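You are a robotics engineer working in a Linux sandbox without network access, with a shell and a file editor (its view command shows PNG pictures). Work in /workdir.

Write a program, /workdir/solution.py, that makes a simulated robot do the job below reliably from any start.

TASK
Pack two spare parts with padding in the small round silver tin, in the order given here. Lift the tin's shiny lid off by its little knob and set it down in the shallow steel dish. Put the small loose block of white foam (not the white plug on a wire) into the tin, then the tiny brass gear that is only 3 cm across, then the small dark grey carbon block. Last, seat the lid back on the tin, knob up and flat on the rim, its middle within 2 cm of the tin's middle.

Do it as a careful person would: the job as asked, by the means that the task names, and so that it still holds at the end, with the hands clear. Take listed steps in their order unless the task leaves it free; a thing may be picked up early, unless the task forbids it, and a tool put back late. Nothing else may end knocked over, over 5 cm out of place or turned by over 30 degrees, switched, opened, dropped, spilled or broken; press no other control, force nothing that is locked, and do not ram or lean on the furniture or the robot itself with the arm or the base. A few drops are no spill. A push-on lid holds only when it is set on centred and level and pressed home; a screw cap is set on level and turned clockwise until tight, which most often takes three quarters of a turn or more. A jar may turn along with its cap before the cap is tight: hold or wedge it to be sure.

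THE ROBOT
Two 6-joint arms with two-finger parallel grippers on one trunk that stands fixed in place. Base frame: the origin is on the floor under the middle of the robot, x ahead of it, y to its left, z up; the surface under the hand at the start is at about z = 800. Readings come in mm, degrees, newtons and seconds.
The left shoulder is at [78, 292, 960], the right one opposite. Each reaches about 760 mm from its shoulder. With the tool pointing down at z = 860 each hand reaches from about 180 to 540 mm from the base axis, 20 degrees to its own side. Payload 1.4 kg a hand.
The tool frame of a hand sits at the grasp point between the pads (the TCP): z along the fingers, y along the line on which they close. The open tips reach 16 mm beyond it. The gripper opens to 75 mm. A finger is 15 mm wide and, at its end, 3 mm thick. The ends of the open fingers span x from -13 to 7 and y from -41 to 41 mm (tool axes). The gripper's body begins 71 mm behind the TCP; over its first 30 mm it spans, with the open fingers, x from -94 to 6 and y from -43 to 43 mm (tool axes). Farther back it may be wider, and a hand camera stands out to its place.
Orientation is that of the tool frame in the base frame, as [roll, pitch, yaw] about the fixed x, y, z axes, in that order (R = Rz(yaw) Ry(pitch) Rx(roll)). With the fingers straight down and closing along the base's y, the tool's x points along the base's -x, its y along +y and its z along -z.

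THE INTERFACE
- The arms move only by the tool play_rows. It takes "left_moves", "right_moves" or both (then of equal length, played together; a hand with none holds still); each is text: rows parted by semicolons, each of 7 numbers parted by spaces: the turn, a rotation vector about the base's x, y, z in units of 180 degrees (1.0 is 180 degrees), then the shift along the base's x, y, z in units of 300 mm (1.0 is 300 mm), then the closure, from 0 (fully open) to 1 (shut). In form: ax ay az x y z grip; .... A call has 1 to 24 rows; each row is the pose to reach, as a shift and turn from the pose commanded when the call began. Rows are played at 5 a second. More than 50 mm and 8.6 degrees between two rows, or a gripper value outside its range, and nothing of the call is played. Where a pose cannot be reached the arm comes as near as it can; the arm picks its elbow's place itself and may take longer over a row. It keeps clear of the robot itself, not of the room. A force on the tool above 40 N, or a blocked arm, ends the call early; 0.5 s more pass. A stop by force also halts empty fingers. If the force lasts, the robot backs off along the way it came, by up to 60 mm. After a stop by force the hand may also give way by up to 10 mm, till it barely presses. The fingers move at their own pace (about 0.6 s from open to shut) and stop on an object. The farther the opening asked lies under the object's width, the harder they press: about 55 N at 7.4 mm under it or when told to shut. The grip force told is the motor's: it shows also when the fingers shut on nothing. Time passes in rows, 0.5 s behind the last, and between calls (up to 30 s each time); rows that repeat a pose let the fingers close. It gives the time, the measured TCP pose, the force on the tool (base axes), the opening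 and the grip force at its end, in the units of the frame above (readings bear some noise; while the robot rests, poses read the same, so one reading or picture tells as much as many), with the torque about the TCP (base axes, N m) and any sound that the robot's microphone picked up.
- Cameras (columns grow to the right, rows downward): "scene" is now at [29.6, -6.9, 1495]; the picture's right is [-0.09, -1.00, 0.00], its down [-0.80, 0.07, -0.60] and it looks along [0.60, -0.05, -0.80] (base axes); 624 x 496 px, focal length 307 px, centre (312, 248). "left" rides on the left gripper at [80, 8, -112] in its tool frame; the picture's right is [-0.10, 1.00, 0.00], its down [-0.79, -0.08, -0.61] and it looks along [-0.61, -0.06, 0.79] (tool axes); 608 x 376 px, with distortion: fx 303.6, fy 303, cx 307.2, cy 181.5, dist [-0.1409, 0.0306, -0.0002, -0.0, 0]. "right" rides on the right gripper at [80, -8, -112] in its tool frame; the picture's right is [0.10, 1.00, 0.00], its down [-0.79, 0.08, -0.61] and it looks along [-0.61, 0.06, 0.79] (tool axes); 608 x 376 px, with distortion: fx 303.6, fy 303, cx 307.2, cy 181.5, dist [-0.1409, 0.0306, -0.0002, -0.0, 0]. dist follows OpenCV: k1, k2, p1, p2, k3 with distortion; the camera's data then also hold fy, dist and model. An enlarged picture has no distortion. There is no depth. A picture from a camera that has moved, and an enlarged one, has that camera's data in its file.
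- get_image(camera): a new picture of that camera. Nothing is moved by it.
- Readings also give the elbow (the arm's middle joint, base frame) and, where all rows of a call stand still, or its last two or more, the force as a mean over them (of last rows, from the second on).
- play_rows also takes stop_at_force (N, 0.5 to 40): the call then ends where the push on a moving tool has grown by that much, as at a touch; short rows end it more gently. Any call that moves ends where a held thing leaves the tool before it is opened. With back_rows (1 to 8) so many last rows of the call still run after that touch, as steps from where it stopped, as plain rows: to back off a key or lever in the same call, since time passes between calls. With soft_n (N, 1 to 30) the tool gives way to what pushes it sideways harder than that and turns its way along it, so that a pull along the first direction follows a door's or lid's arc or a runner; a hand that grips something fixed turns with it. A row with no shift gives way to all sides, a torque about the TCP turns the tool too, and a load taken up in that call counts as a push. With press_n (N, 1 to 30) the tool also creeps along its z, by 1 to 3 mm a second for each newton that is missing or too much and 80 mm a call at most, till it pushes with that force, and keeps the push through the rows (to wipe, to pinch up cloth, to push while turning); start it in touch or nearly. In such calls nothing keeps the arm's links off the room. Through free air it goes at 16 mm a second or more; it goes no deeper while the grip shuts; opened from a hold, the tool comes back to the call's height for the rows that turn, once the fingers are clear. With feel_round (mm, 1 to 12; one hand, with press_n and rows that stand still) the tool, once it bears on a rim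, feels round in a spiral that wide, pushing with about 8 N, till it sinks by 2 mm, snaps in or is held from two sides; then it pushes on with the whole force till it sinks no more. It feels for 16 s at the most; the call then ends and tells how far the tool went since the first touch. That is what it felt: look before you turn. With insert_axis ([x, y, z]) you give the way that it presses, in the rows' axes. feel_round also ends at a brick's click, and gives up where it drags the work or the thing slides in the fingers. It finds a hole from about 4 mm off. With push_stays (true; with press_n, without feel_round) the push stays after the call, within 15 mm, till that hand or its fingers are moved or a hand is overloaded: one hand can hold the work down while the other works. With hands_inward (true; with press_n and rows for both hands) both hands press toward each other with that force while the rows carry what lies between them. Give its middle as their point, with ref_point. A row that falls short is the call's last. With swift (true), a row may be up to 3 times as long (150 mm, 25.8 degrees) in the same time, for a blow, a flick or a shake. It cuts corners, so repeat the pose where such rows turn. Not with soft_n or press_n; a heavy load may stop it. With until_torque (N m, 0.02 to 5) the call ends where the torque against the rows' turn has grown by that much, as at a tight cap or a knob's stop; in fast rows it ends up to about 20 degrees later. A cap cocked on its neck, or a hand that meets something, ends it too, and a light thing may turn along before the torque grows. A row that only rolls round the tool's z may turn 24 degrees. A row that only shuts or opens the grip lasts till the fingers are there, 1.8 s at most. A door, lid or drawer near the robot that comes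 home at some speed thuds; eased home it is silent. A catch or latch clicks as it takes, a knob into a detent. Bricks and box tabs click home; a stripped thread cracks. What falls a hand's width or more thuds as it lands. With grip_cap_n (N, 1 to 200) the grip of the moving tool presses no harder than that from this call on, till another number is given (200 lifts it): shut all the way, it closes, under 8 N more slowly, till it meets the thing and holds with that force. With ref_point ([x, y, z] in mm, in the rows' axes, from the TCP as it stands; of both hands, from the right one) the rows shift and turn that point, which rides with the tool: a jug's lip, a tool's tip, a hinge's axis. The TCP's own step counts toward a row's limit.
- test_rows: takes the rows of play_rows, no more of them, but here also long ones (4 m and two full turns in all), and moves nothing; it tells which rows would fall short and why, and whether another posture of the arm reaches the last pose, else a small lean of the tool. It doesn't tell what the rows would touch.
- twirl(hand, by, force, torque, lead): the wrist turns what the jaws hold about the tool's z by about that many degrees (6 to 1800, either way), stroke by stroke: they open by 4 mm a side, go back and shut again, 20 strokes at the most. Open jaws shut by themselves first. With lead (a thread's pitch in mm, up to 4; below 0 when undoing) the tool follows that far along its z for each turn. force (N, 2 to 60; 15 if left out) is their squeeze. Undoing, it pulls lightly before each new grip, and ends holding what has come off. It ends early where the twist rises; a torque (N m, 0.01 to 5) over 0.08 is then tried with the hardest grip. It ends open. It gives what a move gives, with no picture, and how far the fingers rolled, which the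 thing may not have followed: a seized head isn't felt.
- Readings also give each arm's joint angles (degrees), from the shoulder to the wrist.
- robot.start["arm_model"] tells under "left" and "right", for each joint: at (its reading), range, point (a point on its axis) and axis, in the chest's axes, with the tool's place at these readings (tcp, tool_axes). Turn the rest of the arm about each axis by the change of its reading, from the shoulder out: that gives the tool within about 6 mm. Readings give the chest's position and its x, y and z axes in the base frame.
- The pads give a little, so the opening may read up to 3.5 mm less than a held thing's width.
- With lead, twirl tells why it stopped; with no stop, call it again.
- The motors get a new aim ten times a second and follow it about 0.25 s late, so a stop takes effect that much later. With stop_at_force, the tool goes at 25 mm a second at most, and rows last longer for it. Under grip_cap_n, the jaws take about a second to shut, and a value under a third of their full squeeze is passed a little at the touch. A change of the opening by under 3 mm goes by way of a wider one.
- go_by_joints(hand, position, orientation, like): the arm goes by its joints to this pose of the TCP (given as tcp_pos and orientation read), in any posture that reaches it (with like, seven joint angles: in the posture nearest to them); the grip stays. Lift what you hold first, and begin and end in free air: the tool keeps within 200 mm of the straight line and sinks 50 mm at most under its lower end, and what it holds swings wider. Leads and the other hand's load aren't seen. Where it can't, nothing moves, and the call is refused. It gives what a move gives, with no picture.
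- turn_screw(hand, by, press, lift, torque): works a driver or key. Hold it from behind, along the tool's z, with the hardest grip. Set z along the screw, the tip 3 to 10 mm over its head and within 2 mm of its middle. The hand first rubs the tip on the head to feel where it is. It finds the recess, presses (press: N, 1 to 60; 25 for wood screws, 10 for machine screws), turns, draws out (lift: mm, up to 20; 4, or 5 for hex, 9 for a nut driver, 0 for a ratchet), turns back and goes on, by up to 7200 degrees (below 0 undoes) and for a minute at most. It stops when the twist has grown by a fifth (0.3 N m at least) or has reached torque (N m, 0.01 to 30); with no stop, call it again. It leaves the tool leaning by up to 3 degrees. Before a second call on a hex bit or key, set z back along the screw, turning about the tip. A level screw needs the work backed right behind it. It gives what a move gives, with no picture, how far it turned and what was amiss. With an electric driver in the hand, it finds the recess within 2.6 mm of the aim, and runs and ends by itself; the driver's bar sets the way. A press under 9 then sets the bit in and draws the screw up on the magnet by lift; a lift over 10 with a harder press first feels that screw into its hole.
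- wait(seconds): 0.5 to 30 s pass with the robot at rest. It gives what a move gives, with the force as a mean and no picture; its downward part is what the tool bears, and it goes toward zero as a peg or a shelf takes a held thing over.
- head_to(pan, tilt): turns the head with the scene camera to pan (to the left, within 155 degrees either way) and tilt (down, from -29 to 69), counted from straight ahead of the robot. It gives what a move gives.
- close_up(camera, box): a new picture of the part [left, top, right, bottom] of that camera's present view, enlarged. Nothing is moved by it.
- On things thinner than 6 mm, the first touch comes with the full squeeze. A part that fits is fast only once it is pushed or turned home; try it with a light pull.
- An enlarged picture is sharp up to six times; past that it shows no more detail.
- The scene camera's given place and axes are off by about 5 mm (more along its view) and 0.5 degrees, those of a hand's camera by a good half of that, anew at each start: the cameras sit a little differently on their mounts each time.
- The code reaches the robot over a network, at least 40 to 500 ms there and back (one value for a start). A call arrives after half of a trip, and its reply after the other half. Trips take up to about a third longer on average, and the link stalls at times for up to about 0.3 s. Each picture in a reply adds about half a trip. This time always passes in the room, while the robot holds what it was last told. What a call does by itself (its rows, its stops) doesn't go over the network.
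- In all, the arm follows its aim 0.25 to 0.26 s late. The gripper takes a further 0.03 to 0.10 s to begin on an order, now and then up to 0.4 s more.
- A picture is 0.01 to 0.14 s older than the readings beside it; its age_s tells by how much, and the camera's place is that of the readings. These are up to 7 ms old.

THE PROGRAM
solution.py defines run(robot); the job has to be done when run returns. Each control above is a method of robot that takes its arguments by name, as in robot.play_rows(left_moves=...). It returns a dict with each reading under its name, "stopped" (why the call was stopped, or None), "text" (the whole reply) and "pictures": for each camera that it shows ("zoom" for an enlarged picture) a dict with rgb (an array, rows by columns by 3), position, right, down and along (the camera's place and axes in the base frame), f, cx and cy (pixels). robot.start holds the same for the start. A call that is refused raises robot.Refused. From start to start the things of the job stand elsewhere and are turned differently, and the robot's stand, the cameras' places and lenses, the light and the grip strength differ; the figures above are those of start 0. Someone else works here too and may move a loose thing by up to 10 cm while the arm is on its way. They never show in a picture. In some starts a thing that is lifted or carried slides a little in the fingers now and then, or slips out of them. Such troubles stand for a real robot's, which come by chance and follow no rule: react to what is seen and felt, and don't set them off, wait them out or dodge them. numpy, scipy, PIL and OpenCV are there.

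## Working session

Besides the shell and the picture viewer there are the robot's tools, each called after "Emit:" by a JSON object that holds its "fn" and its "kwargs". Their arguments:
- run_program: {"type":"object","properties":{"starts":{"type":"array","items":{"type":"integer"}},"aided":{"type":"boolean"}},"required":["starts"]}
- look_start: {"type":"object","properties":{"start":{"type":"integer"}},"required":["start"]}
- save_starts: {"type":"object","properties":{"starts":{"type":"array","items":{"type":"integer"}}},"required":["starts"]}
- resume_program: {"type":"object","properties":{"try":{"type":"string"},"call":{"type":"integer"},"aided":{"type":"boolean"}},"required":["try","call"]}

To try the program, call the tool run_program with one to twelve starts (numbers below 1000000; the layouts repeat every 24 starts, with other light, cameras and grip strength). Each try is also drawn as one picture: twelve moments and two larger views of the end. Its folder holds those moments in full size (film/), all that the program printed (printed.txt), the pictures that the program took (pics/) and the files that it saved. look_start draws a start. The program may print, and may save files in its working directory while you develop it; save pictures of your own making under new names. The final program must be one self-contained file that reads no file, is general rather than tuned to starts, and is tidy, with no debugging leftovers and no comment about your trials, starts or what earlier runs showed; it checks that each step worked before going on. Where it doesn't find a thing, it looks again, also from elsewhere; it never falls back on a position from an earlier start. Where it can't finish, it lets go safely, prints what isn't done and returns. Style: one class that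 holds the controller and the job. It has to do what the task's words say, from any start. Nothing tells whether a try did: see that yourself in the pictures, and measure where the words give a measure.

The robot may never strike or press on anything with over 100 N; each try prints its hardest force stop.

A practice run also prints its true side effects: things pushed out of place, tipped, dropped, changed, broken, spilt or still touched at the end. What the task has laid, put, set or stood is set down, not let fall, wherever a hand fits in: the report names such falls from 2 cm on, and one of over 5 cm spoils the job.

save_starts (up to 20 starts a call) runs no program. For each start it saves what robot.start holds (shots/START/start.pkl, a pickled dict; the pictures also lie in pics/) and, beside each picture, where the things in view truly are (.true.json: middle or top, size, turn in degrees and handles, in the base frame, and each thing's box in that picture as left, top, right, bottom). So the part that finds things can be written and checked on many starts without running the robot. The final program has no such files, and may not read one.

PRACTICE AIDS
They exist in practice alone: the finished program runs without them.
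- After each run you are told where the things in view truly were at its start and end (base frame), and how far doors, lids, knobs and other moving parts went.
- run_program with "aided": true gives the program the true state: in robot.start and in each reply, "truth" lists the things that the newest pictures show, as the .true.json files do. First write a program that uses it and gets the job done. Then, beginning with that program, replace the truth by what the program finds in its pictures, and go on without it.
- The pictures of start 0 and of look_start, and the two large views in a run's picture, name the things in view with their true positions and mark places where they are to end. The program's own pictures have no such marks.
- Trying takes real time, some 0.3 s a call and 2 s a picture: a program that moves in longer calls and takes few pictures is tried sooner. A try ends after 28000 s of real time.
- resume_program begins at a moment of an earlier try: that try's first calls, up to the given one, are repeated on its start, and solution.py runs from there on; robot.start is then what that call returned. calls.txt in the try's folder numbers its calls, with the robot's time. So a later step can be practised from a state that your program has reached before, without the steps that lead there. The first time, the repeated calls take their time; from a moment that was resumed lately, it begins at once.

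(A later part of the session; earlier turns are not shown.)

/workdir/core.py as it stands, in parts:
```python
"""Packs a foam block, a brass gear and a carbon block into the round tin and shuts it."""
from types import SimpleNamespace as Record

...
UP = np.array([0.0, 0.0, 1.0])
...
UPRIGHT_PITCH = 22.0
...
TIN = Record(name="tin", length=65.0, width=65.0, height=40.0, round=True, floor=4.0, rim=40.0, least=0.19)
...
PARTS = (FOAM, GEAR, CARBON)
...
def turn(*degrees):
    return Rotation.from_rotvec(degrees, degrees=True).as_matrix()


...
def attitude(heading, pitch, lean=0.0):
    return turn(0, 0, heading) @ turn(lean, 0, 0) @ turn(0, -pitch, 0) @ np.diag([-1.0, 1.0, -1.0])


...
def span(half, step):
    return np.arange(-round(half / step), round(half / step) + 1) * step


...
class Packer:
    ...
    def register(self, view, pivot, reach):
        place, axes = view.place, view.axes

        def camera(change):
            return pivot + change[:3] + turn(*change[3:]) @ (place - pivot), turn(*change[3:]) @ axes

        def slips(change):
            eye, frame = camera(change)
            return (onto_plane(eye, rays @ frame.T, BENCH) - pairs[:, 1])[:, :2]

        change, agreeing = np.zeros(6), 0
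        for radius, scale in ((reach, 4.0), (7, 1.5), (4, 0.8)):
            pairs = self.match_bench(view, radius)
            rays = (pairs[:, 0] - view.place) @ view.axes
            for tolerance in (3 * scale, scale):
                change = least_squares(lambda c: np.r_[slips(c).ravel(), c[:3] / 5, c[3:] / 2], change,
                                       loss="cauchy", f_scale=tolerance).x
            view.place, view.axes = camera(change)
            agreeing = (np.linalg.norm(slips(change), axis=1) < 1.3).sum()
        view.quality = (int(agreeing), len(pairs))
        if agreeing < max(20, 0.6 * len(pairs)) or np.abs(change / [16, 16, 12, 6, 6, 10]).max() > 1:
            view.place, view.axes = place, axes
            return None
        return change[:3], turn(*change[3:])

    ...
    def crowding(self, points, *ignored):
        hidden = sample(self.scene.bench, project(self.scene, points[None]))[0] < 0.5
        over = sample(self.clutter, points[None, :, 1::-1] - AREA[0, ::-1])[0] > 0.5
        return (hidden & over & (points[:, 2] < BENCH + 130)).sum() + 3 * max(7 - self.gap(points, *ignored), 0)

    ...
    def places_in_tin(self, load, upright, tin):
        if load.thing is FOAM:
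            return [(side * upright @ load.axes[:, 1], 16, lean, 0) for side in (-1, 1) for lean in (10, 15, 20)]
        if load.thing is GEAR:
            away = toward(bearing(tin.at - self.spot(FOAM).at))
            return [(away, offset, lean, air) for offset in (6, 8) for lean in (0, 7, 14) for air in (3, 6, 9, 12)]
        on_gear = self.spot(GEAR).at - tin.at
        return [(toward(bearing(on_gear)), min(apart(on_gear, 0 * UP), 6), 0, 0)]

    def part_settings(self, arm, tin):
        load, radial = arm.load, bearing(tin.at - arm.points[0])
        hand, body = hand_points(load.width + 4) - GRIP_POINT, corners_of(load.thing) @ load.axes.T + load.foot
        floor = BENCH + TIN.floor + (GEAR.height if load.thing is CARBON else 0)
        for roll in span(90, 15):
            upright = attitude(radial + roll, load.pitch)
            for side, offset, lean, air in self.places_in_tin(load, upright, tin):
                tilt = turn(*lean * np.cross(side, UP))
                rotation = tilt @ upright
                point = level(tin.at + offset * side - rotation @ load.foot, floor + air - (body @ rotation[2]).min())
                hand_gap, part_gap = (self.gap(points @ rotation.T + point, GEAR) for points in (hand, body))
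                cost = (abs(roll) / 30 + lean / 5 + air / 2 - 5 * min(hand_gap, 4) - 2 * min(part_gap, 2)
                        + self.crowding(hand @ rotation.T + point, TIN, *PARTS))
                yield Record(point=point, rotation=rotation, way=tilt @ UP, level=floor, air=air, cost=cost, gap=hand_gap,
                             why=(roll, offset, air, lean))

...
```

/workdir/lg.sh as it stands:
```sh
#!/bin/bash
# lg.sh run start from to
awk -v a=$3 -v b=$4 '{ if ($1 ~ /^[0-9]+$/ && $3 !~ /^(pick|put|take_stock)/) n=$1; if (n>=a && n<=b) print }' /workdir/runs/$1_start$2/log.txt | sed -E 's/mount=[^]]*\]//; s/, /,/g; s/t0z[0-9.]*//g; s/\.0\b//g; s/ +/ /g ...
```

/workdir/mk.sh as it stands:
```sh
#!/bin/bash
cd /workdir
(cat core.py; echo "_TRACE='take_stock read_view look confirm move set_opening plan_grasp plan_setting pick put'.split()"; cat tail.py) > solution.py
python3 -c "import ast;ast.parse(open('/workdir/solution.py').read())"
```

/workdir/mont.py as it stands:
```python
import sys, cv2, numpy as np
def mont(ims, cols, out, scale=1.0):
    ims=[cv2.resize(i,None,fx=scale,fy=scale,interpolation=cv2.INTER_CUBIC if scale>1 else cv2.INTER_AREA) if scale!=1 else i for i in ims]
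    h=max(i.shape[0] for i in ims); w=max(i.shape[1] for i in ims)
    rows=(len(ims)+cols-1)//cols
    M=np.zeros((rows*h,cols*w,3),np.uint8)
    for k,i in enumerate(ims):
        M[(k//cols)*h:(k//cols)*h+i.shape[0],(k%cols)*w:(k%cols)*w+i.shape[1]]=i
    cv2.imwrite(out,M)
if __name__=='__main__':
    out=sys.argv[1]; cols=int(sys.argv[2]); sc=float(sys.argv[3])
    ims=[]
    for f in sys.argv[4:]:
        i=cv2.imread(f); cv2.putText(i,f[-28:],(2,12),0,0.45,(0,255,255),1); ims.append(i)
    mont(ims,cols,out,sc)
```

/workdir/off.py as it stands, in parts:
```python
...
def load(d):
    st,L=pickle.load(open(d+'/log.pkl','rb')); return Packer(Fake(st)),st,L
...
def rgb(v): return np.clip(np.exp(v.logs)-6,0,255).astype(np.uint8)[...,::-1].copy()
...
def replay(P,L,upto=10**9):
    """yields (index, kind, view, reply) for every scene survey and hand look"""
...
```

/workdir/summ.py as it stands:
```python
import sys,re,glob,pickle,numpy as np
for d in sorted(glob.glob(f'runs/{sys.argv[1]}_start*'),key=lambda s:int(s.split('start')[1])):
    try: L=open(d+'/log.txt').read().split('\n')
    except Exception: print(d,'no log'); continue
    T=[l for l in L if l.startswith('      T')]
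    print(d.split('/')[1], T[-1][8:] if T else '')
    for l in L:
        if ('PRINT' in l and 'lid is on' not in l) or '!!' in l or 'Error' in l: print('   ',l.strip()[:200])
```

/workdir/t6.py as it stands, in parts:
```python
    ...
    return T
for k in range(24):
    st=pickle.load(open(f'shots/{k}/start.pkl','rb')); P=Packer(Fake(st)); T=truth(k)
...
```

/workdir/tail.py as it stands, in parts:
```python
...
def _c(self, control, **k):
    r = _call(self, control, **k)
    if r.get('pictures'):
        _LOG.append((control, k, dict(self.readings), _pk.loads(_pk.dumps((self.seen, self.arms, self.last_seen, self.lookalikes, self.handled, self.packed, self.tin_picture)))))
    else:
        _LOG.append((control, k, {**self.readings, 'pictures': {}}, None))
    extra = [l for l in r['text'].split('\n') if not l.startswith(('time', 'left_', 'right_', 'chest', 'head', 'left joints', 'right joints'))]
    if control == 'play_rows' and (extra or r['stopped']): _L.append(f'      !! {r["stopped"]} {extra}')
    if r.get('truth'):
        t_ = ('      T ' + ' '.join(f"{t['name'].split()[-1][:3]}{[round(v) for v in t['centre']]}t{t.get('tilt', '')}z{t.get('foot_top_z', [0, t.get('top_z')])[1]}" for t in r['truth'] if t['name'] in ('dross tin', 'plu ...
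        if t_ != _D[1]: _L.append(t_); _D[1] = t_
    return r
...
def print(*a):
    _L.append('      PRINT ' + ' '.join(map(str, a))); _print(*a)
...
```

```bash
cd /workdir && python3 - <<'EOF'
s=open('core.py').read()
def rep(a,b,n=1):
    global s
    assert s.count(a)==n,(s.count(a),a)
    s=s.replace(a,b)
rep('''            return [(side * upright @ load.axes[:, 1], 16, lean, 0) for side in (-1, 1) for lean in (10, 15, 20)]
''','''            return [(side * upright @ load.axes[:, 1], 16, lean, air) for side in (-1, 1) for lean in (15, 20) for air in (0, 7)]
''')
rep('''            return [(away, offset, lean, air) for offset in (6, 8) for lean in (0, 7, 14) for air in (3, 6, 9, 12)]''',
'''            return [(away, 7.5, lean, air) for lean in (7, 14) for air in (6, 9, 12)]''')
rep('''        for roll in span(90, 15):
            upright = attitude(radial + roll, load.pitch)
            for side, offset, lean, air in self.places_in_tin(load, upright, tin):
                tilt = turn(*lean * np.cross(side, UP))
                rotation = tilt @ upright
''','''        for roll, pitch in product(span(90, 15), {load.pitch, np.clip(UPRIGHT_PITCH, load.pitch - 7, load.pitch + 7)}):
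            for side, offset, lean, air in self.places_in_tin(load, attitude(radial + roll, load.pitch), tin):
                tilt = turn(*lean * np.cross(side, UP))
                rotation = tilt @ attitude(radial + roll, pitch)
''')
rep('''                cost = (abs(roll) / 30 + lean / 5 + air / 2 - 5 * min(hand_gap, 4) - 2 * min(part_gap, 2)
                        + self.crowding(hand @ rotation.T + point, TIN, *PARTS))''','''                cost = (abs(roll) / 30 + (lean + abs(pitch - load.pitch)) / 5 + air / 2 - 5 * min(hand_gap, 4)
                        - 2 * min(part_gap, 2) + self.crowding(hand @ rotation.T + point, TIN, *PARTS))''')
rep('why=(roll, offset, air, lean)','why=(roll, pitch, air, lean)')
rep('from types import','from itertools import product\nfrom types import')
open('core.py','w').write(s)
EOF
./mk.sh; sed -i 's/for k in range(24):/for k in (map(int,sys.argv[1:]) if sys.argv[1:] else range(24)):/' t6.py; time python3 t6.py 0 1 4 16 18
```

```text
 0 [410.   0.] | r r0 p22 w19 c0 | l r-6 p22 w15 c0 (0,22,a0,20 g3.4) | l r0 p22 w29 c0 (90,22,a9,14 g4.9) | l r72 p22 w14 c5 (75,22,a0,0 g4.4) | r r0 p22 w19 c0
 1 [410. -50.] | r r0 p22 w19 c0 | l r-3 p27 w15 c2 (0,22,a0,20 g4.3) | l r0 p22 w29 c0 (-90,22,a9,14 g4.9) | r r4 p27 w14 c2 (0,27,a0,0 g6.3) | r r0 p22 w19 c0
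 4 [410.   0.] | r r0 p22 w19 c0 | l r-6 p22 w15 c0 (0,22,a0,20 g3.4) | l r0 p22 w29 c0 (-90,22,a9,7 g4.0) | l r27 p32 w14 c6 (75,25,a0,0 g4.9) | r r0 p22 w19 c0
16 [460. -50.] | r r0 p27 w19 c2 | l r-7 p32 w15 c4 (0,25,a0,20 g3.6) | l r0 p22 w29 c0 (-60,22,a12,14 g2.8) | l r17 p22 w14 c1 (60,22,a0,0 g3.3) | r r0 p27 w19 c2
18 [460. -50.] | r r0 p32 w19 c3 | l r-7 p32 w15 c4 (0,25,a0,20 g3.6) | l r0 p22 w29 c0 (-60,22,a12,14 g2.8) | l r55 p22 w14 c4 (60,22,a0,0 g3.3) | r r0 p27 w19 c2
real	0m28.765s
user	0m28.562s
sys	0m0.400s
```

Emit:
{"fn": "run_program", "kwargs": {"starts": [1,5,8,18], "aided": true}}

```text
start 1: the program ran to its end; ended at 278 s after 172 calls; force stops 1, the hardest at 40 N; side effects: none; picture: runs/011_start1/film.png
truly, at the start (base frame, mm): plug middle [410.0, -50.0, 853.0], turned 180.0 degrees; steel parts dish middle [550.0, -80.0, 821.0], turned 180.0 degrees; foam piece middle [375.0, -189.0, 809.0]; dross tin middle [410.0, -50.0, 820.0], turned 180.0 degrees; brass pinion middle [338.0, -30.0, 806.0], turned 153.0 degrees; carbon brush middle [508.0, 72.0, 804.0], turned 44.0 degrees; output shaft middle [396.0, -262.0, 850.0], turned to -0.0 degrees (shut -2.0, open 2.0); worm gearbox middle [416.0, -319.0, 859.0], turned -164.0 degrees; output shaft middle [569.0, -196.0, 850.0], turned to -0.0 degrees (shut -2.0, open 2.0); output shaft middle [518.0, -326.0, 850.0], turned to -0.0 degrees (shut -2.0, open 2.0); shaft sleeve middle [644.0, 297.0, 820.0], turned -71.0 degrees; worm gearbox middle [575.0, -257.0, 859.0], turned -178.0 degrees; shaft sleeve middle [645.0, 362.0, 820.0], turned -93.0 degrees; worm gearbox middle [541.0, -383.0, 859.0], turned -162.0 degrees; worm wheel middle [630.0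, 510.0, 814.0], turned 180.0 degrees; white connector middle [626.0, -182.0, 808.0], turned -108.0 degrees
truly, at the end (base frame, mm): plug middle [409.0, -51.0, 853.0], turned -180.0 degrees; steel parts dish middle [550.0, -80.0, 821.0], turned 180.0 degrees; foam piece middle [401.0, -64.0, 812.0]; dross tin middle [411.0, -51.0, 820.0], turned -178.0 degrees; carbon brush middle [410.0, -51.0, 822.0], turned -151.0 degrees; worm gearbox middle [416.0, -319.0, 859.0], turned -164.0 degrees; output shaft middle [396.0, -262.0, 850.0], turned to -0.0 degrees (shut -2.0, open 2.0); worm gearbox middle [413.0, -504.0, 859.0], turned -80.0 degrees; output shaft middle [414.0, -507.0, 850.0], turned to 0.0 degrees (shut -2.0, open 2.0); output shaft middle [332.0, -561.0, 850.0], turned to -0.0 degrees (shut -2.0, open 2.0); output shaft middle [518.0, -326.0, 850.0], turned to -0.0 degrees (shut -2.0, open 2.0); worm gearbox middle [541.0, -383.0, 859.0], turned -162.0 degrees; worm gearbox middle [321.0, -621.0, 859.0], turned 166.0 degrees; worm gearbox middle [575.0, -257.0, 859.0], turned -178.0 degrees; output shaft middle [569.0, -196.0, 850.0], turned to -0.0 degrees (shut -2.0, open 2.0); gear motor middle [444.0, -627.0, 922.0], turned -172.0 degrees
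truly, parts that move: output shaft turns from -2 (shut) to 2 (open) degrees: -0 at the start, -0 to -0 on the way, -0 at the end; output shaft turns from -2 (shut) to 2 (open) degrees: -0 at the start, -0 to -0 on the way, -0 at the end; output shaft turns from -2 (shut) to 2 (open) degrees: -0 at the start, -0 to -0 on the way, -0 at the end; output shaft turns from -2 (shut) to 2 (open) degrees: 0 at the start, 0 to 0 on the way, 0 at the end; output shaft turns from -2 (shut) to 2 (open) degrees: -0 at the start, -0 to -0 on the way, -0 at the end; output shaft turns from -2 (shut) to 2 (open) degrees: -0 at the start, -0 to -0 on the way, -0 at the end; output shaft turns from -2 (shut) to 2 (open) degrees: -0 at the start, -0 to -0 on the way, -0 at the end
Setback: the left arm was stopped: stopped in row 2 (left hand): the force on the tool passed its limit at 40 N (the readings are from after the stop); the commanded pose is now the measured one.
The foam, the gear and the carbon block are in the tin, and the lid is on.

start 5: the program ran to its end; ended at 239 s after 148 calls; force stops 0; side effects: none; picture: runs/011_start5/film.png
truly, at the start (base frame, mm): plug middle [460.0, 0.0, 853.0], turned 180.0 degrees; steel parts dish middle [595.0, 3.0, 821.0], turned 84.0 degrees; foam piece middle [425.0, -139.0, 809.0]; dross tin middle [460.0, 0.0, 820.0], turned 180.0 degrees; brass pinion middle [392.0, 239.0, 806.0], turned -92.0 degrees; carbon brush middle [619.0, 189.0, 804.0], turned 61.0 degrees; output shaft middle [446.0, -212.0, 850.0], turned to -0.0 degrees (shut -2.0, open 2.0); worm gearbox middle [466.0, -269.0, 859.0], turned -164.0 degrees; output shaft middle [619.0, -146.0, 850.0], turned to -0.0 degrees (shut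 -2.0, open 2.0); worm gearbox middle [625.0, -207.0, 859.0], turned -178.0 degrees; worm gearbox middle [463.0, -454.0, 859.0], turned -80.0 degrees; worm gearbox middle [591.0, -333.0, 859.0], turned -162.0 degrees
truly, at the end (base frame, mm): plug middle [458.0, 1.0, 853.0], turned 179.0 degrees; steel parts dish middle [595.0, 3.0, 821.0], turned 84.0 degrees; foam piece middle [471.0, 13.0, 813.0]; dross tin middle [460.0, 0.0, 820.0], turned -180.0 degrees; brass pinion middle [457.0, -7.0, 810.0], turned -44.0 degrees; carbon brush middle [458.0, 3.0, 820.0], turned 125.0 degrees; output shaft middle [382.0, -511.0, 850.0], turned to -0.0 degrees (shut -2.0, open 2.0); worm gearbox middle [466.0, -269.0, 859.0], turned -164.0 degrees; output shaft middle [446.0, -212.0, 850.0], turned to -0.0 degrees (shut -2.0, open 2.0); worm gearbox middle [463.0, -454.0, 859.0], turned -80.0 degrees; output shaft middle [464.0, -457.0, 850.0], turned to 0.0 degrees (shut -2.0, open 2.0); worm gearbox middle [371.0, -571.0, 859.0], turned 166.0 degrees; output shaft middle [568.0, -276.0, 850.0], turned to -0.0 degrees (shut -2.0, open 2.0); worm gearbox middle [591.0, -333.0, 859.0], turned -162.0 degrees; gear motor middle [494.0, -577.0, 922.0], turned -172.0 degrees; worm gearbox middle [625.0, -207.0, 859.0], turned -178.0 degrees
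truly, parts that move: output shaft turns from -2 (shut) to 2 (open) degrees: -0 at the start, -0 to -0 on the way, -0 at the end; output shaft turns from -2 (shut) to 2 (open) degrees: -0 at the start, -0 to -0 on the way, -0 at the end; output shaft turns from -2 (shut) to 2 (open) degrees: -0 at the start, -0 to -0 on the way, -0 at the end; output shaft turns from -2 (shut) to 2 (open) degrees: 0 at the start, 0 to 0 on the way, 0 at the end; output shaft turns from -2 (shut) to 2 (open) degrees: -0 at the start, -0 to -0 on the way, -0 at the end; output shaft turns from -2 (shut) to 2 (open) degrees: -0 at the start, -0 to -0 on the way, -0 at the end; output shaft turns from -2 (shut) to 2 (open) degrees: -0 at the start, -0 to -0 on the way, -0 at the end
The foam, the gear and the carbon block are in the tin, and the lid is on.

start 8: the program ran to its end; ended at 260 s after 174 calls; force stops 0; side effects: none; picture: runs/011_start8/film.png
truly, at the start (base frame, mm): plug middle [360.0, -50.0, 853.0], turned 180.0 degrees; steel parts dish middle [500.0, -80.0, 821.0], turned 180.0 degrees; foam piece middle [325.0, -189.0, 809.0]; dross tin middle [360.0, -50.0, 820.0], turned 180.0 degrees; brass pinion middle [333.0, 82.0, 806.0], turned 86.0 degrees; carbon brush middle [440.0, 43.0, 804.0], turned 5.0 degrees; output shaft middle [346.0, -262.0, 850.0], turned to -0.0 degrees (shut -2.0, open 2.0); worm gearbox middle [366.0, -319.0, 859.0], turned -164.0 degrees; output shaft middle [468.0, -326.0, 850.0], turned to -0.0 degrees (shut -2.0, open 2.0); output shaft middle [519.0, -196.0, 850.0], turned to -0.0 degrees (shut -2.0, open 2.0); worm gearbox middle [525.0, -257.0, 859.0], turned -178.0 degrees; worm gearbox middle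 [491.0, -383.0, 859.0], turned -162.0 degrees; worm gearbox middle [363.0, -504.0, 859.0], turned -80.0 degrees; output shaft middle [364.0, -507.0, 850.0], turned to 0.0 degrees (shut -2.0, open 2.0); white connector middle [576.0, -182.0, 808.0], turned -108.0 degrees; output shaft middle [607.0, -310.0, 850.0], turned to -0.0 degrees (shut -2.0, open 2.0)
truly, at the end (base frame, mm): plug middle [359.0, -50.0, 853.0], turned 180.0 degrees; steel parts dish middle [500.0, -80.0, 821.0], turned 180.0 degrees; foam piece middle [370.0, -36.0, 813.0]; dross tin middle [360.0, -50.0, 820.0], turned -180.0 degrees; brass pinion middle [355.0, -54.0, 810.0], turned 1.0 degrees; carbon brush middle [356.0, -59.0, 820.0], turned 25.0 degrees; worm gearbox middle [366.0, -319.0, 859.0], turned -164.0 degrees; output shaft middle [346.0, -262.0, 850.0], turned to -0.0 degrees (shut -2.0, open 2.0); worm gearbox middle [363.0, -504.0, 859.0], turned -80.0 degrees; output shaft middle [468.0, -326.0, 850.0], turned to -0.0 degrees (shut -2.0, open 2.0); output shaft middle [364.0, -507.0, 850.0], turned to 0.0 degrees (shut -2.0, open 2.0); worm gearbox middle [491.0, -383.0, 859.0], turned -162.0 degrees; output shaft middle [282.0, -561.0, 850.0], turned to -0.0 degrees (shut -2.0, open 2.0); worm gearbox middle [525.0, -257.0, 859.0], turned -178.0 degrees; output shaft middle [519.0, -196.0, 850.0], turned to -0.0 degrees (shut -2.0, open 2.0); worm gearbox middle [271.0, -621.0, 859.0], turned 166.0 degrees
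truly, parts that move: output shaft turns from -2 (shut) to 2 (open) degrees: -0 at the start, -0 to -0 on the way, -0 at the end; output shaft turns from -2 (shut) to 2 (open) degrees: -0 at the start, -0 to -0 on the way, -0 at the end; output shaft turns from -2 (shut) to 2 (open) degrees: -0 at the start, -0 to -0 on the way, -0 at the end; output shaft turns from -2 (shut) to 2 (open) degrees: 0 at the start, 0 to 0 on the way, 0 at the end; output shaft turns from -2 (shut) to 2 (open) degrees: -0 at the start, -0 to -0 on the way, -0 at the end; output shaft turns from -2 (shut) to 2 (open) degrees: -0 at the start, -0 to -0 on the way, -0 at the end; output shaft turns from -2 (shut) to 2 (open) degrees: -0 at the start, -0 to -0 on the way, -0 at the end
Setback: the left arm keeps being stopped.
The foam, the gear and the carbon block are in the tin, and the lid is on.

start 18: the program ran to its end; ended at 216 s after 134 calls; force stops 0; side effects: none; picture: runs/011_start18/film.png
truly, at the start (base frame, mm): plug middle [460.0, -50.0, 853.0], turned 180.0 degrees; steel parts dish middle [582.0, -27.0, 821.0], turned -1.0 degrees; foam piece middle [425.0, -189.0, 809.0]; dross tin middle [460.0, -50.0, 820.0], turned 180.0 degrees; brass pinion middle [471.0, 159.0, 806.0], turned -117.0 degrees; carbon brush middle [526.0, 200.0, 804.0], turned 42.0 degrees; output shaft middle [446.0, -262.0, 850.0], turned to -0.0 degrees (shut -2.0, open 2.0); worm gearbox middle [466.0, -319.0, 859.0], turned -164.0 degrees; output shaft middle [619.0, -196.0, 850.0], turned to -0.0 degrees (shut -2.0, open 2.0); output shaft middle [568.0, -326.0, 850.0], turned to -0.0 degrees (shut -2.0, open 2.0); worm gearbox middle [625.0, -257.0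, 859.0], turned -178.0 degrees
truly, at the end (base frame, mm): plug middle [460.0, -50.0, 853.0], turned 180.0 degrees; steel parts dish middle [582.0, -27.0, 821.0], turned -1.0 degrees; foam piece middle [425.0, -189.0, 809.0]; dross tin middle [460.0, -50.0, 820.0], turned 180.0 degrees; brass pinion middle [471.0, 159.0, 806.0], turned -117.0 degrees; carbon brush middle [526.0, 200.0, 804.0], turned 42.0 degrees; output shaft middle [446.0, -262.0, 850.0], turned to -0.0 degrees (shut -2.0, open 2.0); worm gearbox middle [466.0, -319.0, 859.0], turned -164.0 degrees; worm gearbox middle [463.0, -504.0, 859.0], turned -80.0 degrees; output shaft middle [382.0, -561.0, 850.0], turned to -0.0 degrees (shut -2.0, open 2.0); output shaft middle [464.0, -507.0, 850.0], turned to 0.0 degrees (shut -2.0, open 2.0); output shaft middle [568.0, -326.0, 850.0], turned to -0.0 degrees (shut -2.0, open 2.0); worm gearbox middle [371.0, -621.0, 859.0], turned 166.0 degrees; worm gearbox middle [591.0, -383.0, 859.0], turned -162.0 degrees; worm gearbox middle [625.0, -257.0, 859.0], turned -178.0 degrees; gear motor middle [494.0, -627.0, 922.0], turned -172.0 degrees
truly, parts that move: output shaft turns from -2 (shut) to 2 (open) degrees: -0 at the start, -0 to -0 on the way, -0 at the end; output shaft turns from -2 (shut) to 2 (open) degrees: -0 at the start, -0 to -0 on the way, -0 at the end; output shaft turns from -2 (shut) to 2 (open) degrees: -0 at the start, -0 to -0 on the way, -0 at the end; output shaft turns from -2 (shut) to 2 (open) degrees: -0 at the start, -0 to -0 on the way, -0 at the end; output shaft turns from -2 (shut) to 2 (open) degrees: 0 at the start, 0 to 0 on the way, 0 at the end; output shaft turns from -2 (shut) to 2 (open) degrees: -0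 at the start, -0 to -0 on the way, -0 at the end; output shaft turns from -2 (shut) to 2 (open) degrees: -0 at the start, -0 to -0 on the way, -0 at the end
Setback: the lid is no longer where it was seen.
Setback: the lid is no longer where it was seen.
Setback: the lid is no longer where it was seen.
Setback: the lid is no longer where it was seen.
Setback: the lid is no longer where it was seen.
Setback: the lid is no longer where it was seen.
Not done: the lid is not put in the dish.
Not done: the foam block is not put in the tin.
Not done: the brass gear is not put in the tin.
Not done: the carbon block is not put in the tin.
Not done: the lid is not put on the tin.
```

```bash
cd /workdir && ./lg.sh 011 18 0 24 220 | grep -v "^ T"; python3 summ.py 011 | cut -c1-220
```

```text
 8 6 take_stock(lid,dish)
 1 2 move(left,[280,340,1035]) err=[0.09,2.2,2.75] op=75.2 ff=0.1 F=[0.2,-1.7,-0.5]
 2 5 move(right,[280,-340,1035]) err=[2.57,-1.06,2.34] op=75.3 ff=0.1 F=[0.8,0.1,-0.7]
 8 6 read_view(view)dish[582.9,-29.3,800]0.44 tin[463.5,-52,800] lid[463.5,-52,840]0.37 foam[425.5,-190,800]0.78 bras[475,159,800]0.83 carb[523.5,194.5,800]0.62 marks=
 21 34 pick(lid,dish) -> EXC
 8 6 plan_grasp(lid[463.5,-52,840],dish[582.9,-29.3,800]) -> {arm=right point=[463.5,-52,857.3] width=19.00 pitch=32 heading=31.56 cost=3.33}
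 9 15 set_opening(right,75.00) op=75.3 ff=0.2 F=[1.8,-0.7,-0.5]
 10 18 move(right,[341.1,-127.2,975]) err=[-0.43,2.86,-2.88] op=75.3 ff=0.1 F=[-4.1,-3.1,-2.7]
 11 19 move(right,[341.1,-127.2,935]) err=[-2.68,-2.22,-2.7] op=75.3 ff=0.1 F=[2,2.4,1.6]
 12 19 look(right) -> view(155,173) shift=[0,0,0] twist=[0,0,0]
 13 22 move(right,[299,-72.5,935]) err=[1.82,-1.62,-0.66] op=75.3 ff=0.1 F=[0.3,0.8,1]
 14 23 move(right,[299,-72.5,935]) err=[-0.5,-0.05,0.03] op=75.3 ff=0 F=[2.6,1.8,0.8]
 15 23 look(right) -> view(15,64) shift=[0,0,0] twist=[0,0,0]
 16 28 move(right,[370.8,-189.4,935]) err=[-0.19,0.13,-0.16] op=75.3 ff=0.1 F=[-2.4,0.8,-1.2]
 17 29 move(right,[370.8,-189.4,935]) err=[0.13,0.64,0.94] op=75.3 ff=0 F=[1.3,0.4,0.5]
 18 29 look(right) -> view(518,565) shift=[0,0,0] twist=[0,0,0]
 19 33 move(right,[450,-60.3,907.7]) err=[-0.19,0.94,0.23] op=75.3 ff=0.1 F=[1.2,0.3,1.4]
 20 34 move(right,[450,-60.3,907.7]) err=[-0.42,-1.4,0.19] op=75.3 ff=0.1 F=[-1.9,-1.7,-0.6]
 21 34 confirm(right,lid) -> EXC fit=[476.2,-54.1,840]0.00 score=0.09
 21 34 look(right) -> view(35,94) shift=[0,0,0] twist=[0,0,0]
 PRINT Setback: the lid is no longer where it was seen.
 29 42 take_stock(lid,dish)
 22 38 move(right,[449.5,-61.7,985],22.00) err=[-0,0.1,-4] op=75.3 ff=0 F=[-1.2,-1.1,-1.8]
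 23 40 move(right,[280,-340,1035]) err=[-2.7,-1.3,4.5] op=75.3 ff=0.1 F=[-1.4,-0.4,-4.7]
011_start1 plu[409, -51, 853]t0z867.0 pie[401, -64, 812]tz820.0 tin[411, -51, 820]t0z840.0 pin[422, -49, 810]t0z816.0 bru[410, -51, 822]t176z827.0
    !! stopped in row 2 (left hand): the force on the tool passed its limit at 40 N (the readings are from after the stop); the commanded pose is now the measured one ['stops so far: 1, the hardest at 40 
    PRINT Setback: the left arm was stopped: stopped in row 2 (left hand): the force on the tool passed its limit at 40 N (the readings are from after the stop); the commanded pose is now the measured one
    !! None ['stops so far: 1, the hardest at 40 N']
    !! None ['stops so far: 1, the hardest at 40 N']
    !! None ['stops so far: 1, the hardest at 40 N']
    !! None ['stops so far: 1, the hardest at 40 N']
    !! None ['stops so far: 1, the hardest at 40 N']
    !! None ['stops so far: 1, the hardest at 40 N']
    !! None ['stops so far: 1, the hardest at 40 N']
    !! None ['stops so far: 1, the hardest at 40 N']
    !! None ['stops so far: 1, the hardest at 40 N']
    !! None ['stops so far: 1, the hardest at 40 N']
    !! None ['stops so far: 1, the hardest at 40 N']
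    !! None ['stops so far: 1, the hardest at 40 N']
    !! None ['stops so far: 1, the hardest at 40 N']
    !! None ['stops so far: 1, the hardest at 40 N']
    !! None ['stops so far: 1, the hardest at 40 N']
    !! None ['stops so far: 1, the hardest at 40 N']
    !! None ['stops so far: 1, the hardest at 40 N']
    !! None ['stops so far: 1, the hardest at 40 N']
    !! None ['stops so far: 1, the hardest at 40 N']
    !! None ['stops so far: 1, the hardest at 40 N']
    !! None ['stops so far: 1, the hardest at 40 N']
    !! None ['stops so far: 1, the hardest at 40 N']
    !! None ['stops so far: 1, the hardest at 40 N']
    !! None ['stops so far: 1, the hardest at 40 N']
    !! None ['stops so far: 1, the hardest at 40 N']
    !! None ['stops so far: 1, the hardest at 40 N']
    !! None ['stops so far: 1, the hardest at 40 N']
    !! None ['stops so far: 1, the hardest at 40 N']
    !! None ['stops so far: 1, the hardest at 40 N']
    !! None ['stops so far: 1, the hardest at 40 N']
    !! None ['stops so far: 1, the hardest at 40 N']
    !! None ['stops so far: 1, the hardest at 40 N']
    !! None ['stops so far: 1, the hardest at 40 N']
    !! None ['stops so far: 1, the hardest at 40 N']
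    !! None ['stops so far: 1, the hardest at 40 N']
    !! None ['stops so far: 1, the hardest at 40 N']
    !! None ['stops so far: 1, the hardest at 40 N']
    !! None ['stops so far: 1, the hardest at 40 N']
    !! None ['stops so far: 1, the hardest at 40 N']
    !! None ['stops so far: 1, the hardest at 40 N']
    !! None ['stops so far: 1, the hardest at 40 N']
    !! None ['stops so far: 1, the hardest at 40 N']
    !! None ['stops so far: 1, the hardest at 40 N']
    !! None ['stops so far: 1, the hardest at 40 N']
    !! None ['stops so far: 1, the hardest at 40 N']
    !! None ['stops so far: 1, the hardest at 40 N']
    !! None ['stops so far: 1, the hardest at 40 N']
    !! None ['stops so far: 1, the hardest at 40 N']
    !! None ['stops so far: 1, the hardest at 40 N']
    !! None ['stops so far: 1, the hardest at 40 N']
    !! None ['stops so far: 1, the hardest at 40 N']
    !! None ['stops so far: 1, the hardest at 40 N']
    !! None ['stops so far: 1, the hardest at 40 N']
    !! None ['stops so far: 1, the hardest at 40 N']
    !! None ['stops so far: 1, the hardest at 40 N']
    !! None ['stops so far: 1, the hardest at 40 N']
    !! None ['stops so far: 1, the hardest at 40 N']
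    !! None ['stops so far: 1, the hardest at 40 N']
    !! None ['stops so far: 1, the hardest at 40 N']
    !! None ['stops so far: 1, the hardest at 40 N']
    !! None ['stops so far: 1, the hardest at 40 N']
    !! None ['stops so far: 1, the hardest at 40 N']
    !! None ['stops so far: 1, the hardest at 40 N']
    !! None ['stops so far: 1, the hardest at 40 N']
    !! None ['stops so far: 1, the hardest at 40 N']
    !! None ['stops so far: 1, the hardest at 40 N']
    !! None ['stops so far: 1, the hardest at 40 N']
    !! None ['stops so far: 1, the hardest at 40 N']
    !! None ['stops so far: 1, the hardest at 40 N']
    !! None ['stops so far: 1, the hardest at 40 N']
    !! None ['stops so far: 1, the hardest at 40 N']
    !! None ['stops so far: 1, the hardest at 40 N']
    !! None ['stops so far: 1, the hardest at 40 N']
    !! None ['stops so far: 1, the hardest at 40 N']
    !! None ['stops so far: 1, the hardest at 40 N']
    !! None ['stops so far: 1, the hardest at 40 N']
    !! None ['stops so far: 1, the hardest at 40 N']
011_start5 plu[458, 1, 853]t0z867.0 pie[471, 13, 813]tz822.0 tin[460, 0, 820]t0z840.0 pin[457, -7, 810]t0z816.0 bru[458, 3, 820]t0z825.0
    !! stopped in row 2 (left hand): the held thing left the tool; the commanded pose is now the measured one ['stopped in row 2 (left hand): the held thing left the tool; the commanded pose is now the me
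011_start8 plu[359, -50, 853]t0z867.0 pie[370, -36, 813]tz822.0 tin[360, -50, 820]t0z840.0 pin[355, -54, 810]t0z816.0 bru[356, -59, 820]t0z825.0
    !! stopped in row 2 (left hand): the held thing left the tool; the commanded pose is now the measured one ['stopped in row 2 (left hand): the held thing left the tool; the commanded pose is now the me
    !! stopped in row 2 (left hand): the held thing left the tool; the commanded pose is now the measured one ['stopped in row 2 (left hand): the held thing left the tool; the commanded pose is now the me
    !! stopped in row 2 (left hand): the held thing left the tool; the commanded pose is now the measured one ['stopped in row 2 (left hand): the held thing left the tool; the commanded pose is now the me
    !! stopped in row 2 (left hand): the held thing left the tool; the commanded pose is now the measured one ['stopped in row 2 (left hand): the held thing left the tool; the commanded pose is now the me
    !! stopped in row 2 (left hand): the held thing left the tool; the commanded pose is now the measured one ['stopped in row 2 (left hand): the held thing left the tool; the commanded pose is now the me
    PRINT Setback: the left arm keeps being stopped.
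    !! stopped in row 2 (left hand): the held thing left the tool; the commanded pose is now the measured one ['stopped in row 2 (left hand): the held thing left the tool; the commanded pose is now the me
    !! stopped in row 2 (left hand): the held thing left the tool; the commanded pose is now the measured one ['stopped in row 2 (left hand): the held thing left the tool; the commanded pose is now the me
011_start18 plu[460, -50, 853]t0z867.0 pie[425, -189, 809]tz818.0 tin[460, -50, 820]t0z840.0 pin[471, 159, 806]t0z812.0 bru[526, 200, 804]t0z809.0
    PRINT Setback: the lid is no longer where it was seen.
    PRINT Setback: the lid is no longer where it was seen.
    PRINT Setback: the lid is no longer where it was seen.
    PRINT Setback: the lid is no longer where it was seen.
    PRINT Setback: the lid is no longer where it was seen.
    PRINT Setback: the lid is no longer where it was seen.
    PRINT Not done: the lid is not put in the dish.
    PRINT Not done: the foam block is not put in the tin.
    PRINT Not done: the brass gear is not put in the tin.
    PRINT Not done: the carbon block is not put in the tin.
    PRINT Not done: the lid is not put on the tin.
```

```bash
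cd /workdir && sed -i "s/'left joints', 'right joints'))\]/'left joints', 'right joints', 'stops so far', 'stopped in'))]/" tail.py && sed -i "s/or '!!' in l/or ('!!' in l and 'None' not in l)/; s/\[:200\]/[:110]/" summ.py && sed -i 's/| sed -E/| grep -v "!! None .*stops so far" | sed -E/' lg.sh && python3 - <<'EOF'
s=open('core.py').read()
s=s.replace("view.quality = (int(agreeing), len(pairs))","view.quality = (int(agreeing), len(pairs), change.round(1).tolist())")
open('core.py','w').write(s)
EOF
cat > t8.py <<'EOF'
from off import *
P,st,L=load(sys.argv[1]); ims=[]
for i,kind,v,r in replay(P,L,int(sys.argv[2])):
    if kind!='scene':
        print(i,kind,v.quality,P.arms[kind].mount, v.registered); ims.append(rgb(v))
cv2.imwrite('v/a.png',np.vstack([np.hstack(ims[:2]),np.hstack(ims[2:4])]))
EOF
python3 t8.py runs/011_start18 22
```

```text
11 right (155, 173, [-2.2, -22.2, 1.2, -2.1, 5.7, 0.5]) [ 0.16 -2.28 -1.22] False
14 right (15, 64, [5.6, -16.6, 2.7, 0.5, 0.8, 1.6]) [ 0.16 -2.28 -1.22] False
17 right (518, 565, [-3.1, -11.5, 0.3, -2.1, 6.8, -0.2]) [ 0.16 -2.28 -1.22] False
20 right (35, 94, [-22.7, -31.3, -13.9, 4.2, -5.5, 0.3]) [ 0.16 -2.28 -1.22] False
```

View /workdir/v/a.png

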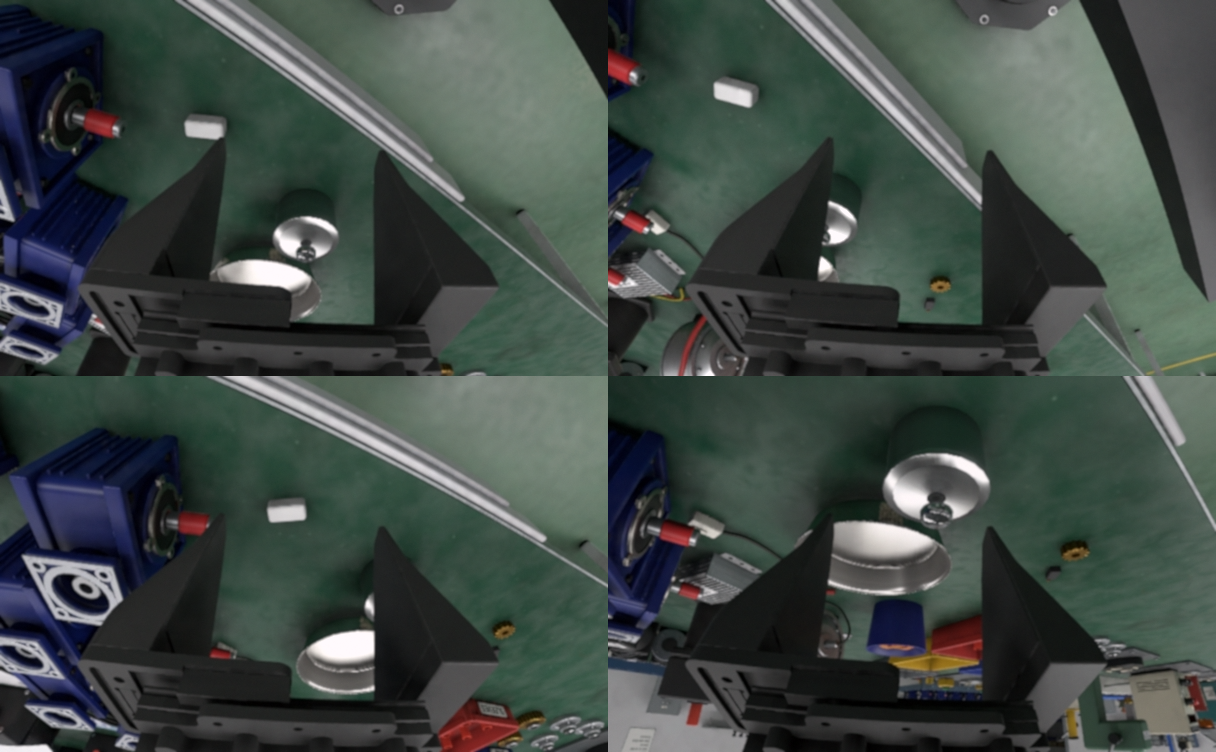

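```bash
cd /workdir && for s in 1 5 8; do echo "== $s"; grep -E "look\(" runs/011_start$s/log.txt | sed -E 's/mount=[^]]*\]//; s/, /,/g; s/ +/ /g; s/look//; s/-> view//' | cut -c1-90 | paste - - ; done; grep -n -B14 -A6 "PRINT Setback" runs/011_start1/log.txt | grep -v "stops so far" | sed -E 's/mount=[^]]*\]//; s/, /,/g; s/t0z[0-9.]*//g; s/\.0\b//g; s/ +/ /g' | cut -c1-200
```

```text
== 1
 12 17 (right) (403,455) shift=[-12.4,8.7,0.2] twist=[-0.2,-2.3,-4.1]	 15 22 (right) (560,615) shift=[-12.6,5.9,1.6] twist=[-0.0,-2.2,-3.9]
 18 27 (right) (485,529) shift=[-12.3,5.0,1.8] twist=[0.0,-2.2,-3.9]	 23 36 (right) (362,432) shift=[-14.7,5.6,0.6] twist=[-0.3,-2.0,-4.1]
 43 67 (left) (359,442) shift=[-15.9,-5.7,0.0] twist=[-0.25,-2.1,-0.01]	 46 73 (left) (172,215) shift=[-16.1,-1.5,-1.2] twist=[-0.43,-1.75,0.14]
 51 79 (left) (124,170) shift=[-16.2,0.2,-1.0] twist=[-0.31,-1.63,0.32]	 66 106 (left) (156,218) shift=[-18.1,-2.2,-0.7] twist=[-0.42,-1.85,0.32]
 69 109 (left) (145,186) shift=[-18.0,-1.7,-0.8] twist=[-0.48,-1.68,0.38]	 74 119 (left) (220,254) shift=[-15.4,-1.3,0.4] twist=[-0.59,-1.75,1.12]
 92 149 (right) (252,326) shift=[-15.5,7.7,1.9] twist=[-1.3,-1.2,-3.5]	 95 154 (right) (107,145) shift=[-16.1,8.3,2.3] twist=[-1.2,-1.2,-3.5]
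100 165 (right) (279,315) shift=[-14.6,5.8,3.6] twist=[0.1,-2.1,-4.3]	118 193 (right) (330,374) shift=[-12.4,4.9,0.9] twist=[0.2,-2.0,-4.2]
122 201 (right) (175,191) shift=[-11.6,3.6,0.0] twist=[0.4,-2.0,-4.1]	128 213 (right) (408,446) shift=[-14.0,6.5,2.2] twist=[-0.1,-2.0,-4.3]
147 243 (right) (348,392) shift=[-13.9,4.5,0.7] twist=[-0.2,-2.1,-3.8]	152 252 (right) (235,259) shift=[-13.9,3.1,0.7] twist=[-0.1,-2.0,-3.7]
158 262 (right) (523,572) shift=[-12.4,5.3,1.6] twist=[0.0,-2.1,-3.9]	
== 5
 12 19 (left) (651,737) shift=[1.74,1.76,-2.03] twist=[1.4,0.7,5.8]	 15 25 (left) (396,459) shift=[0.6,3.9,-4.8] twist=[1.1,1.1,6.1]
 18 29 (left) (325,339) shift=[0.5,4.2,-5.1] twist=[1.1,1.1,6.2]	 23 38 (left) (176,190) shift=[-2.9,2.2,-5.9] twist=[1.2,1.0,6.3]
 42 68 (left) (202,243) shift=[2.2,5.0,-5.9] twist=[1.2,1.2,6.0]	 45 74 (left) (161,224) shift=[3.4,7.3,-6.3] twist=[1.3,1.3,6.0]
 52 86 (left) (411,481) shift=[-0.0,2.8,-5.0] twist=[1.3,1.2,6.5]	 69 112 (left) (304,342) shift=[-0.73,-0.2,-1.23] twist=[1.6,0.7,5.9]
 72 117 (left) (147,168) shift=[-0.75,-1.56,-0.99] twist=[1.7,0.7,6.1]	 77 129 (left) (701,763) shift=[-4.5,2.2,-2.5] twist=[-0.5,1.4,5.8]
 96 160 (left) (215,248) shift=[-1.83,-0.31,-2.96] twist=[1.8,0.3,5.9]	 99 164 (left) (192,229) shift=[-1.34,2.07,-2.75] twist=[1.9,0.4,5.7]
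108 180 (left) (684,748) shift=[-4.9,3.0,-4.5] twist=[-0.8,1.4,6.0]	126 209 (left) (229,253) shift=[-1.5,4.0,-5.1] twist=[1.1,1.0,5.9]
129 214 (left) (166,196) shift=[-1.7,5.1,-5.3] twist=[1.1,0.9,6.0]	134 224 (left) (379,420) shift=[0.8,4.4,-5.4] twist=[1.1,1.2,6.1]
== 8
 12 16 (right) (448,496) shift=[-3.2,-4.7,-2.1] twist=[0.09,1.63,1.86]	 15 20 (right) (496,583) shift=[-0.9,-8.3,-5.4] twist=[-0.01,2.19,1.79]
 18 25 (right) (446,479) shift=[-0.6,-8.9,-4.8] twist=[0.02,2.17,1.77]	 23 34 (right) (422,493) shift=[-3.3,-5.7,-4.6] twist=[-0.31,2.04,1.63]
 42 64 (left) (487,547) shift=[2.2,4.4,-0.4] twist=[-0.5,0.6,3.4]	 45 69 (left) (166,206) shift=[1.0,6.5,-3.9] twist=[-0.3,1.2,3.6]
 49 74 (left) (156,212) shift=[-0.2,6.0,-3.8] twist=[-0.2,1.2,3.8]	 69 100 (left) (425,464) shift=[-1.7,3.2,-0.3] twist=[-0.1,0.4,3.9]
 89 131 (left) (406,462) shift=[-0.4,3.2,0.5] twist=[-0.1,0.4,3.7]	 94 137 (left) (322,366) shift=[-0.9,3.5,0.7] twist=[-0.0,0.4,3.6]
100 151 (left) (162,195) shift=[3.1,-0.5,-1.2] twist=[1.1,1.1,3.3]	121 184 (left) (252,331) shift=[-3.6,1.6,0.2] twist=[-0.0,0.1,3.8]
127 193 (left) (119,161) shift=[-2.2,3.1,0.8] twist=[-0.3,0.2,3.5]	132 203 (left) (416,458) shift=[-3.4,2.5,-0.9] twist=[-0.2,-0.3,3.6]
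150 228 (right) (369,415) shift=[-1.6,-7.6,-5.1] twist=[-0.25,2.18,1.86]	155 235 (right) (300,337) shift=[-1.7,-8.4,-4.8] twist=[-0.16,2.11,1.86]
160 244 (right) (505,548) shift=[-1.1,-8.9,-5.5] twist=[-0.03,2.25,1.74]	
52- 43 67 look(left) -> view(359,442) shift=[-15.9,-5.7,0] twist=[-0.25,-2.1,-0.01]
53- 44 72 move(left,[356.9,-174.3,890]) err=[2.3,-0.95,2.9] op=74.8 ff=0.1 F=[3.6,-5.5,1.9]
54- 45 73 move(left,[356.9,-174.3,865]) err=[0.1,-1.6,3.3] op=74.8 ff=0.1 F=[0.8,0.3,1.2]
55- 46 73 confirm(left,foam block) -> [0.5,-1.5,0] fit=[363,-185.5,800]120.00 score=0.85
56- 46 73 look(left) -> view(172,215) shift=[-16.1,-1.5,-1.2] twist=[-0.43,-1.75,0.14]
57- 47 76 set_opening(left,33.00) op=33.4 ff=0.1 F=[0.8,-1.2,-0.1]
58- 48 77 move(left,[363,-185.5,836.2]) err=[2.4,-3.4,6.2] op=33.4 ff=0 F=[-0.9,1.2,1]
59- 49 78 move(left,[363,-185.5,836.2]) err=[-1.3,2.3,-5.8] op=33.4 ff=0.1 F=[2.1,-1.6,1.1]
60- 50 79 move(left,[363,-185.5,836.2]) err=[-0.2,0.9,-4] op=33.4 ff=0.2 F=[2.9,-3.6,-0.1]
61- 51 79 confirm(left,foam block) -> [0,0,0] fit=[363,-185.5,800]120.00 score=0.89
62- 51 79 look(left) -> view(124,170) shift=[-16.2,0.2,-1] twist=[-0.31,-1.63,0.32]
63- 52 81 move(left,[363,-185.5,810.7]) err=[1,-1.5,4.3] op=33.4 ff=0 F=[-2.7,3.9,-0.3]
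64- 53 82 move(left,[363,-185.5,810.7]) -> EXC err=[1.26,-0.3,-1.26] op=33.4 ff=0.2 F=[-4.5,5.4,0.1]
66: PRINT Setback: the left arm was stopped: stopped in row 2 (left hand): the force on the tool passed its limit at 40 N (the readings are from after the stop); the commanded pose is now the measured
67- 62 91 take_stock(foam block,tin)
68- 54 84 move(left,[364.3,-185.8,890],22.00) err=[0.6,0.7,-4.2] op=33.4 ff=0.1 F=[1.3,-1,-1.4]
70- 55 86 move(left,[364.9,-185.1,985],22.00) err=[1.6,-0,9.1] op=33.4 ff=0 F=[1,0.4,-0.9]
72- 56 90 move(left,[280,340,1035]) err=[-0.1,2,-3.4] op=33.4 ff=0.1 F=[-3.3,-0.5,-2.4]
```

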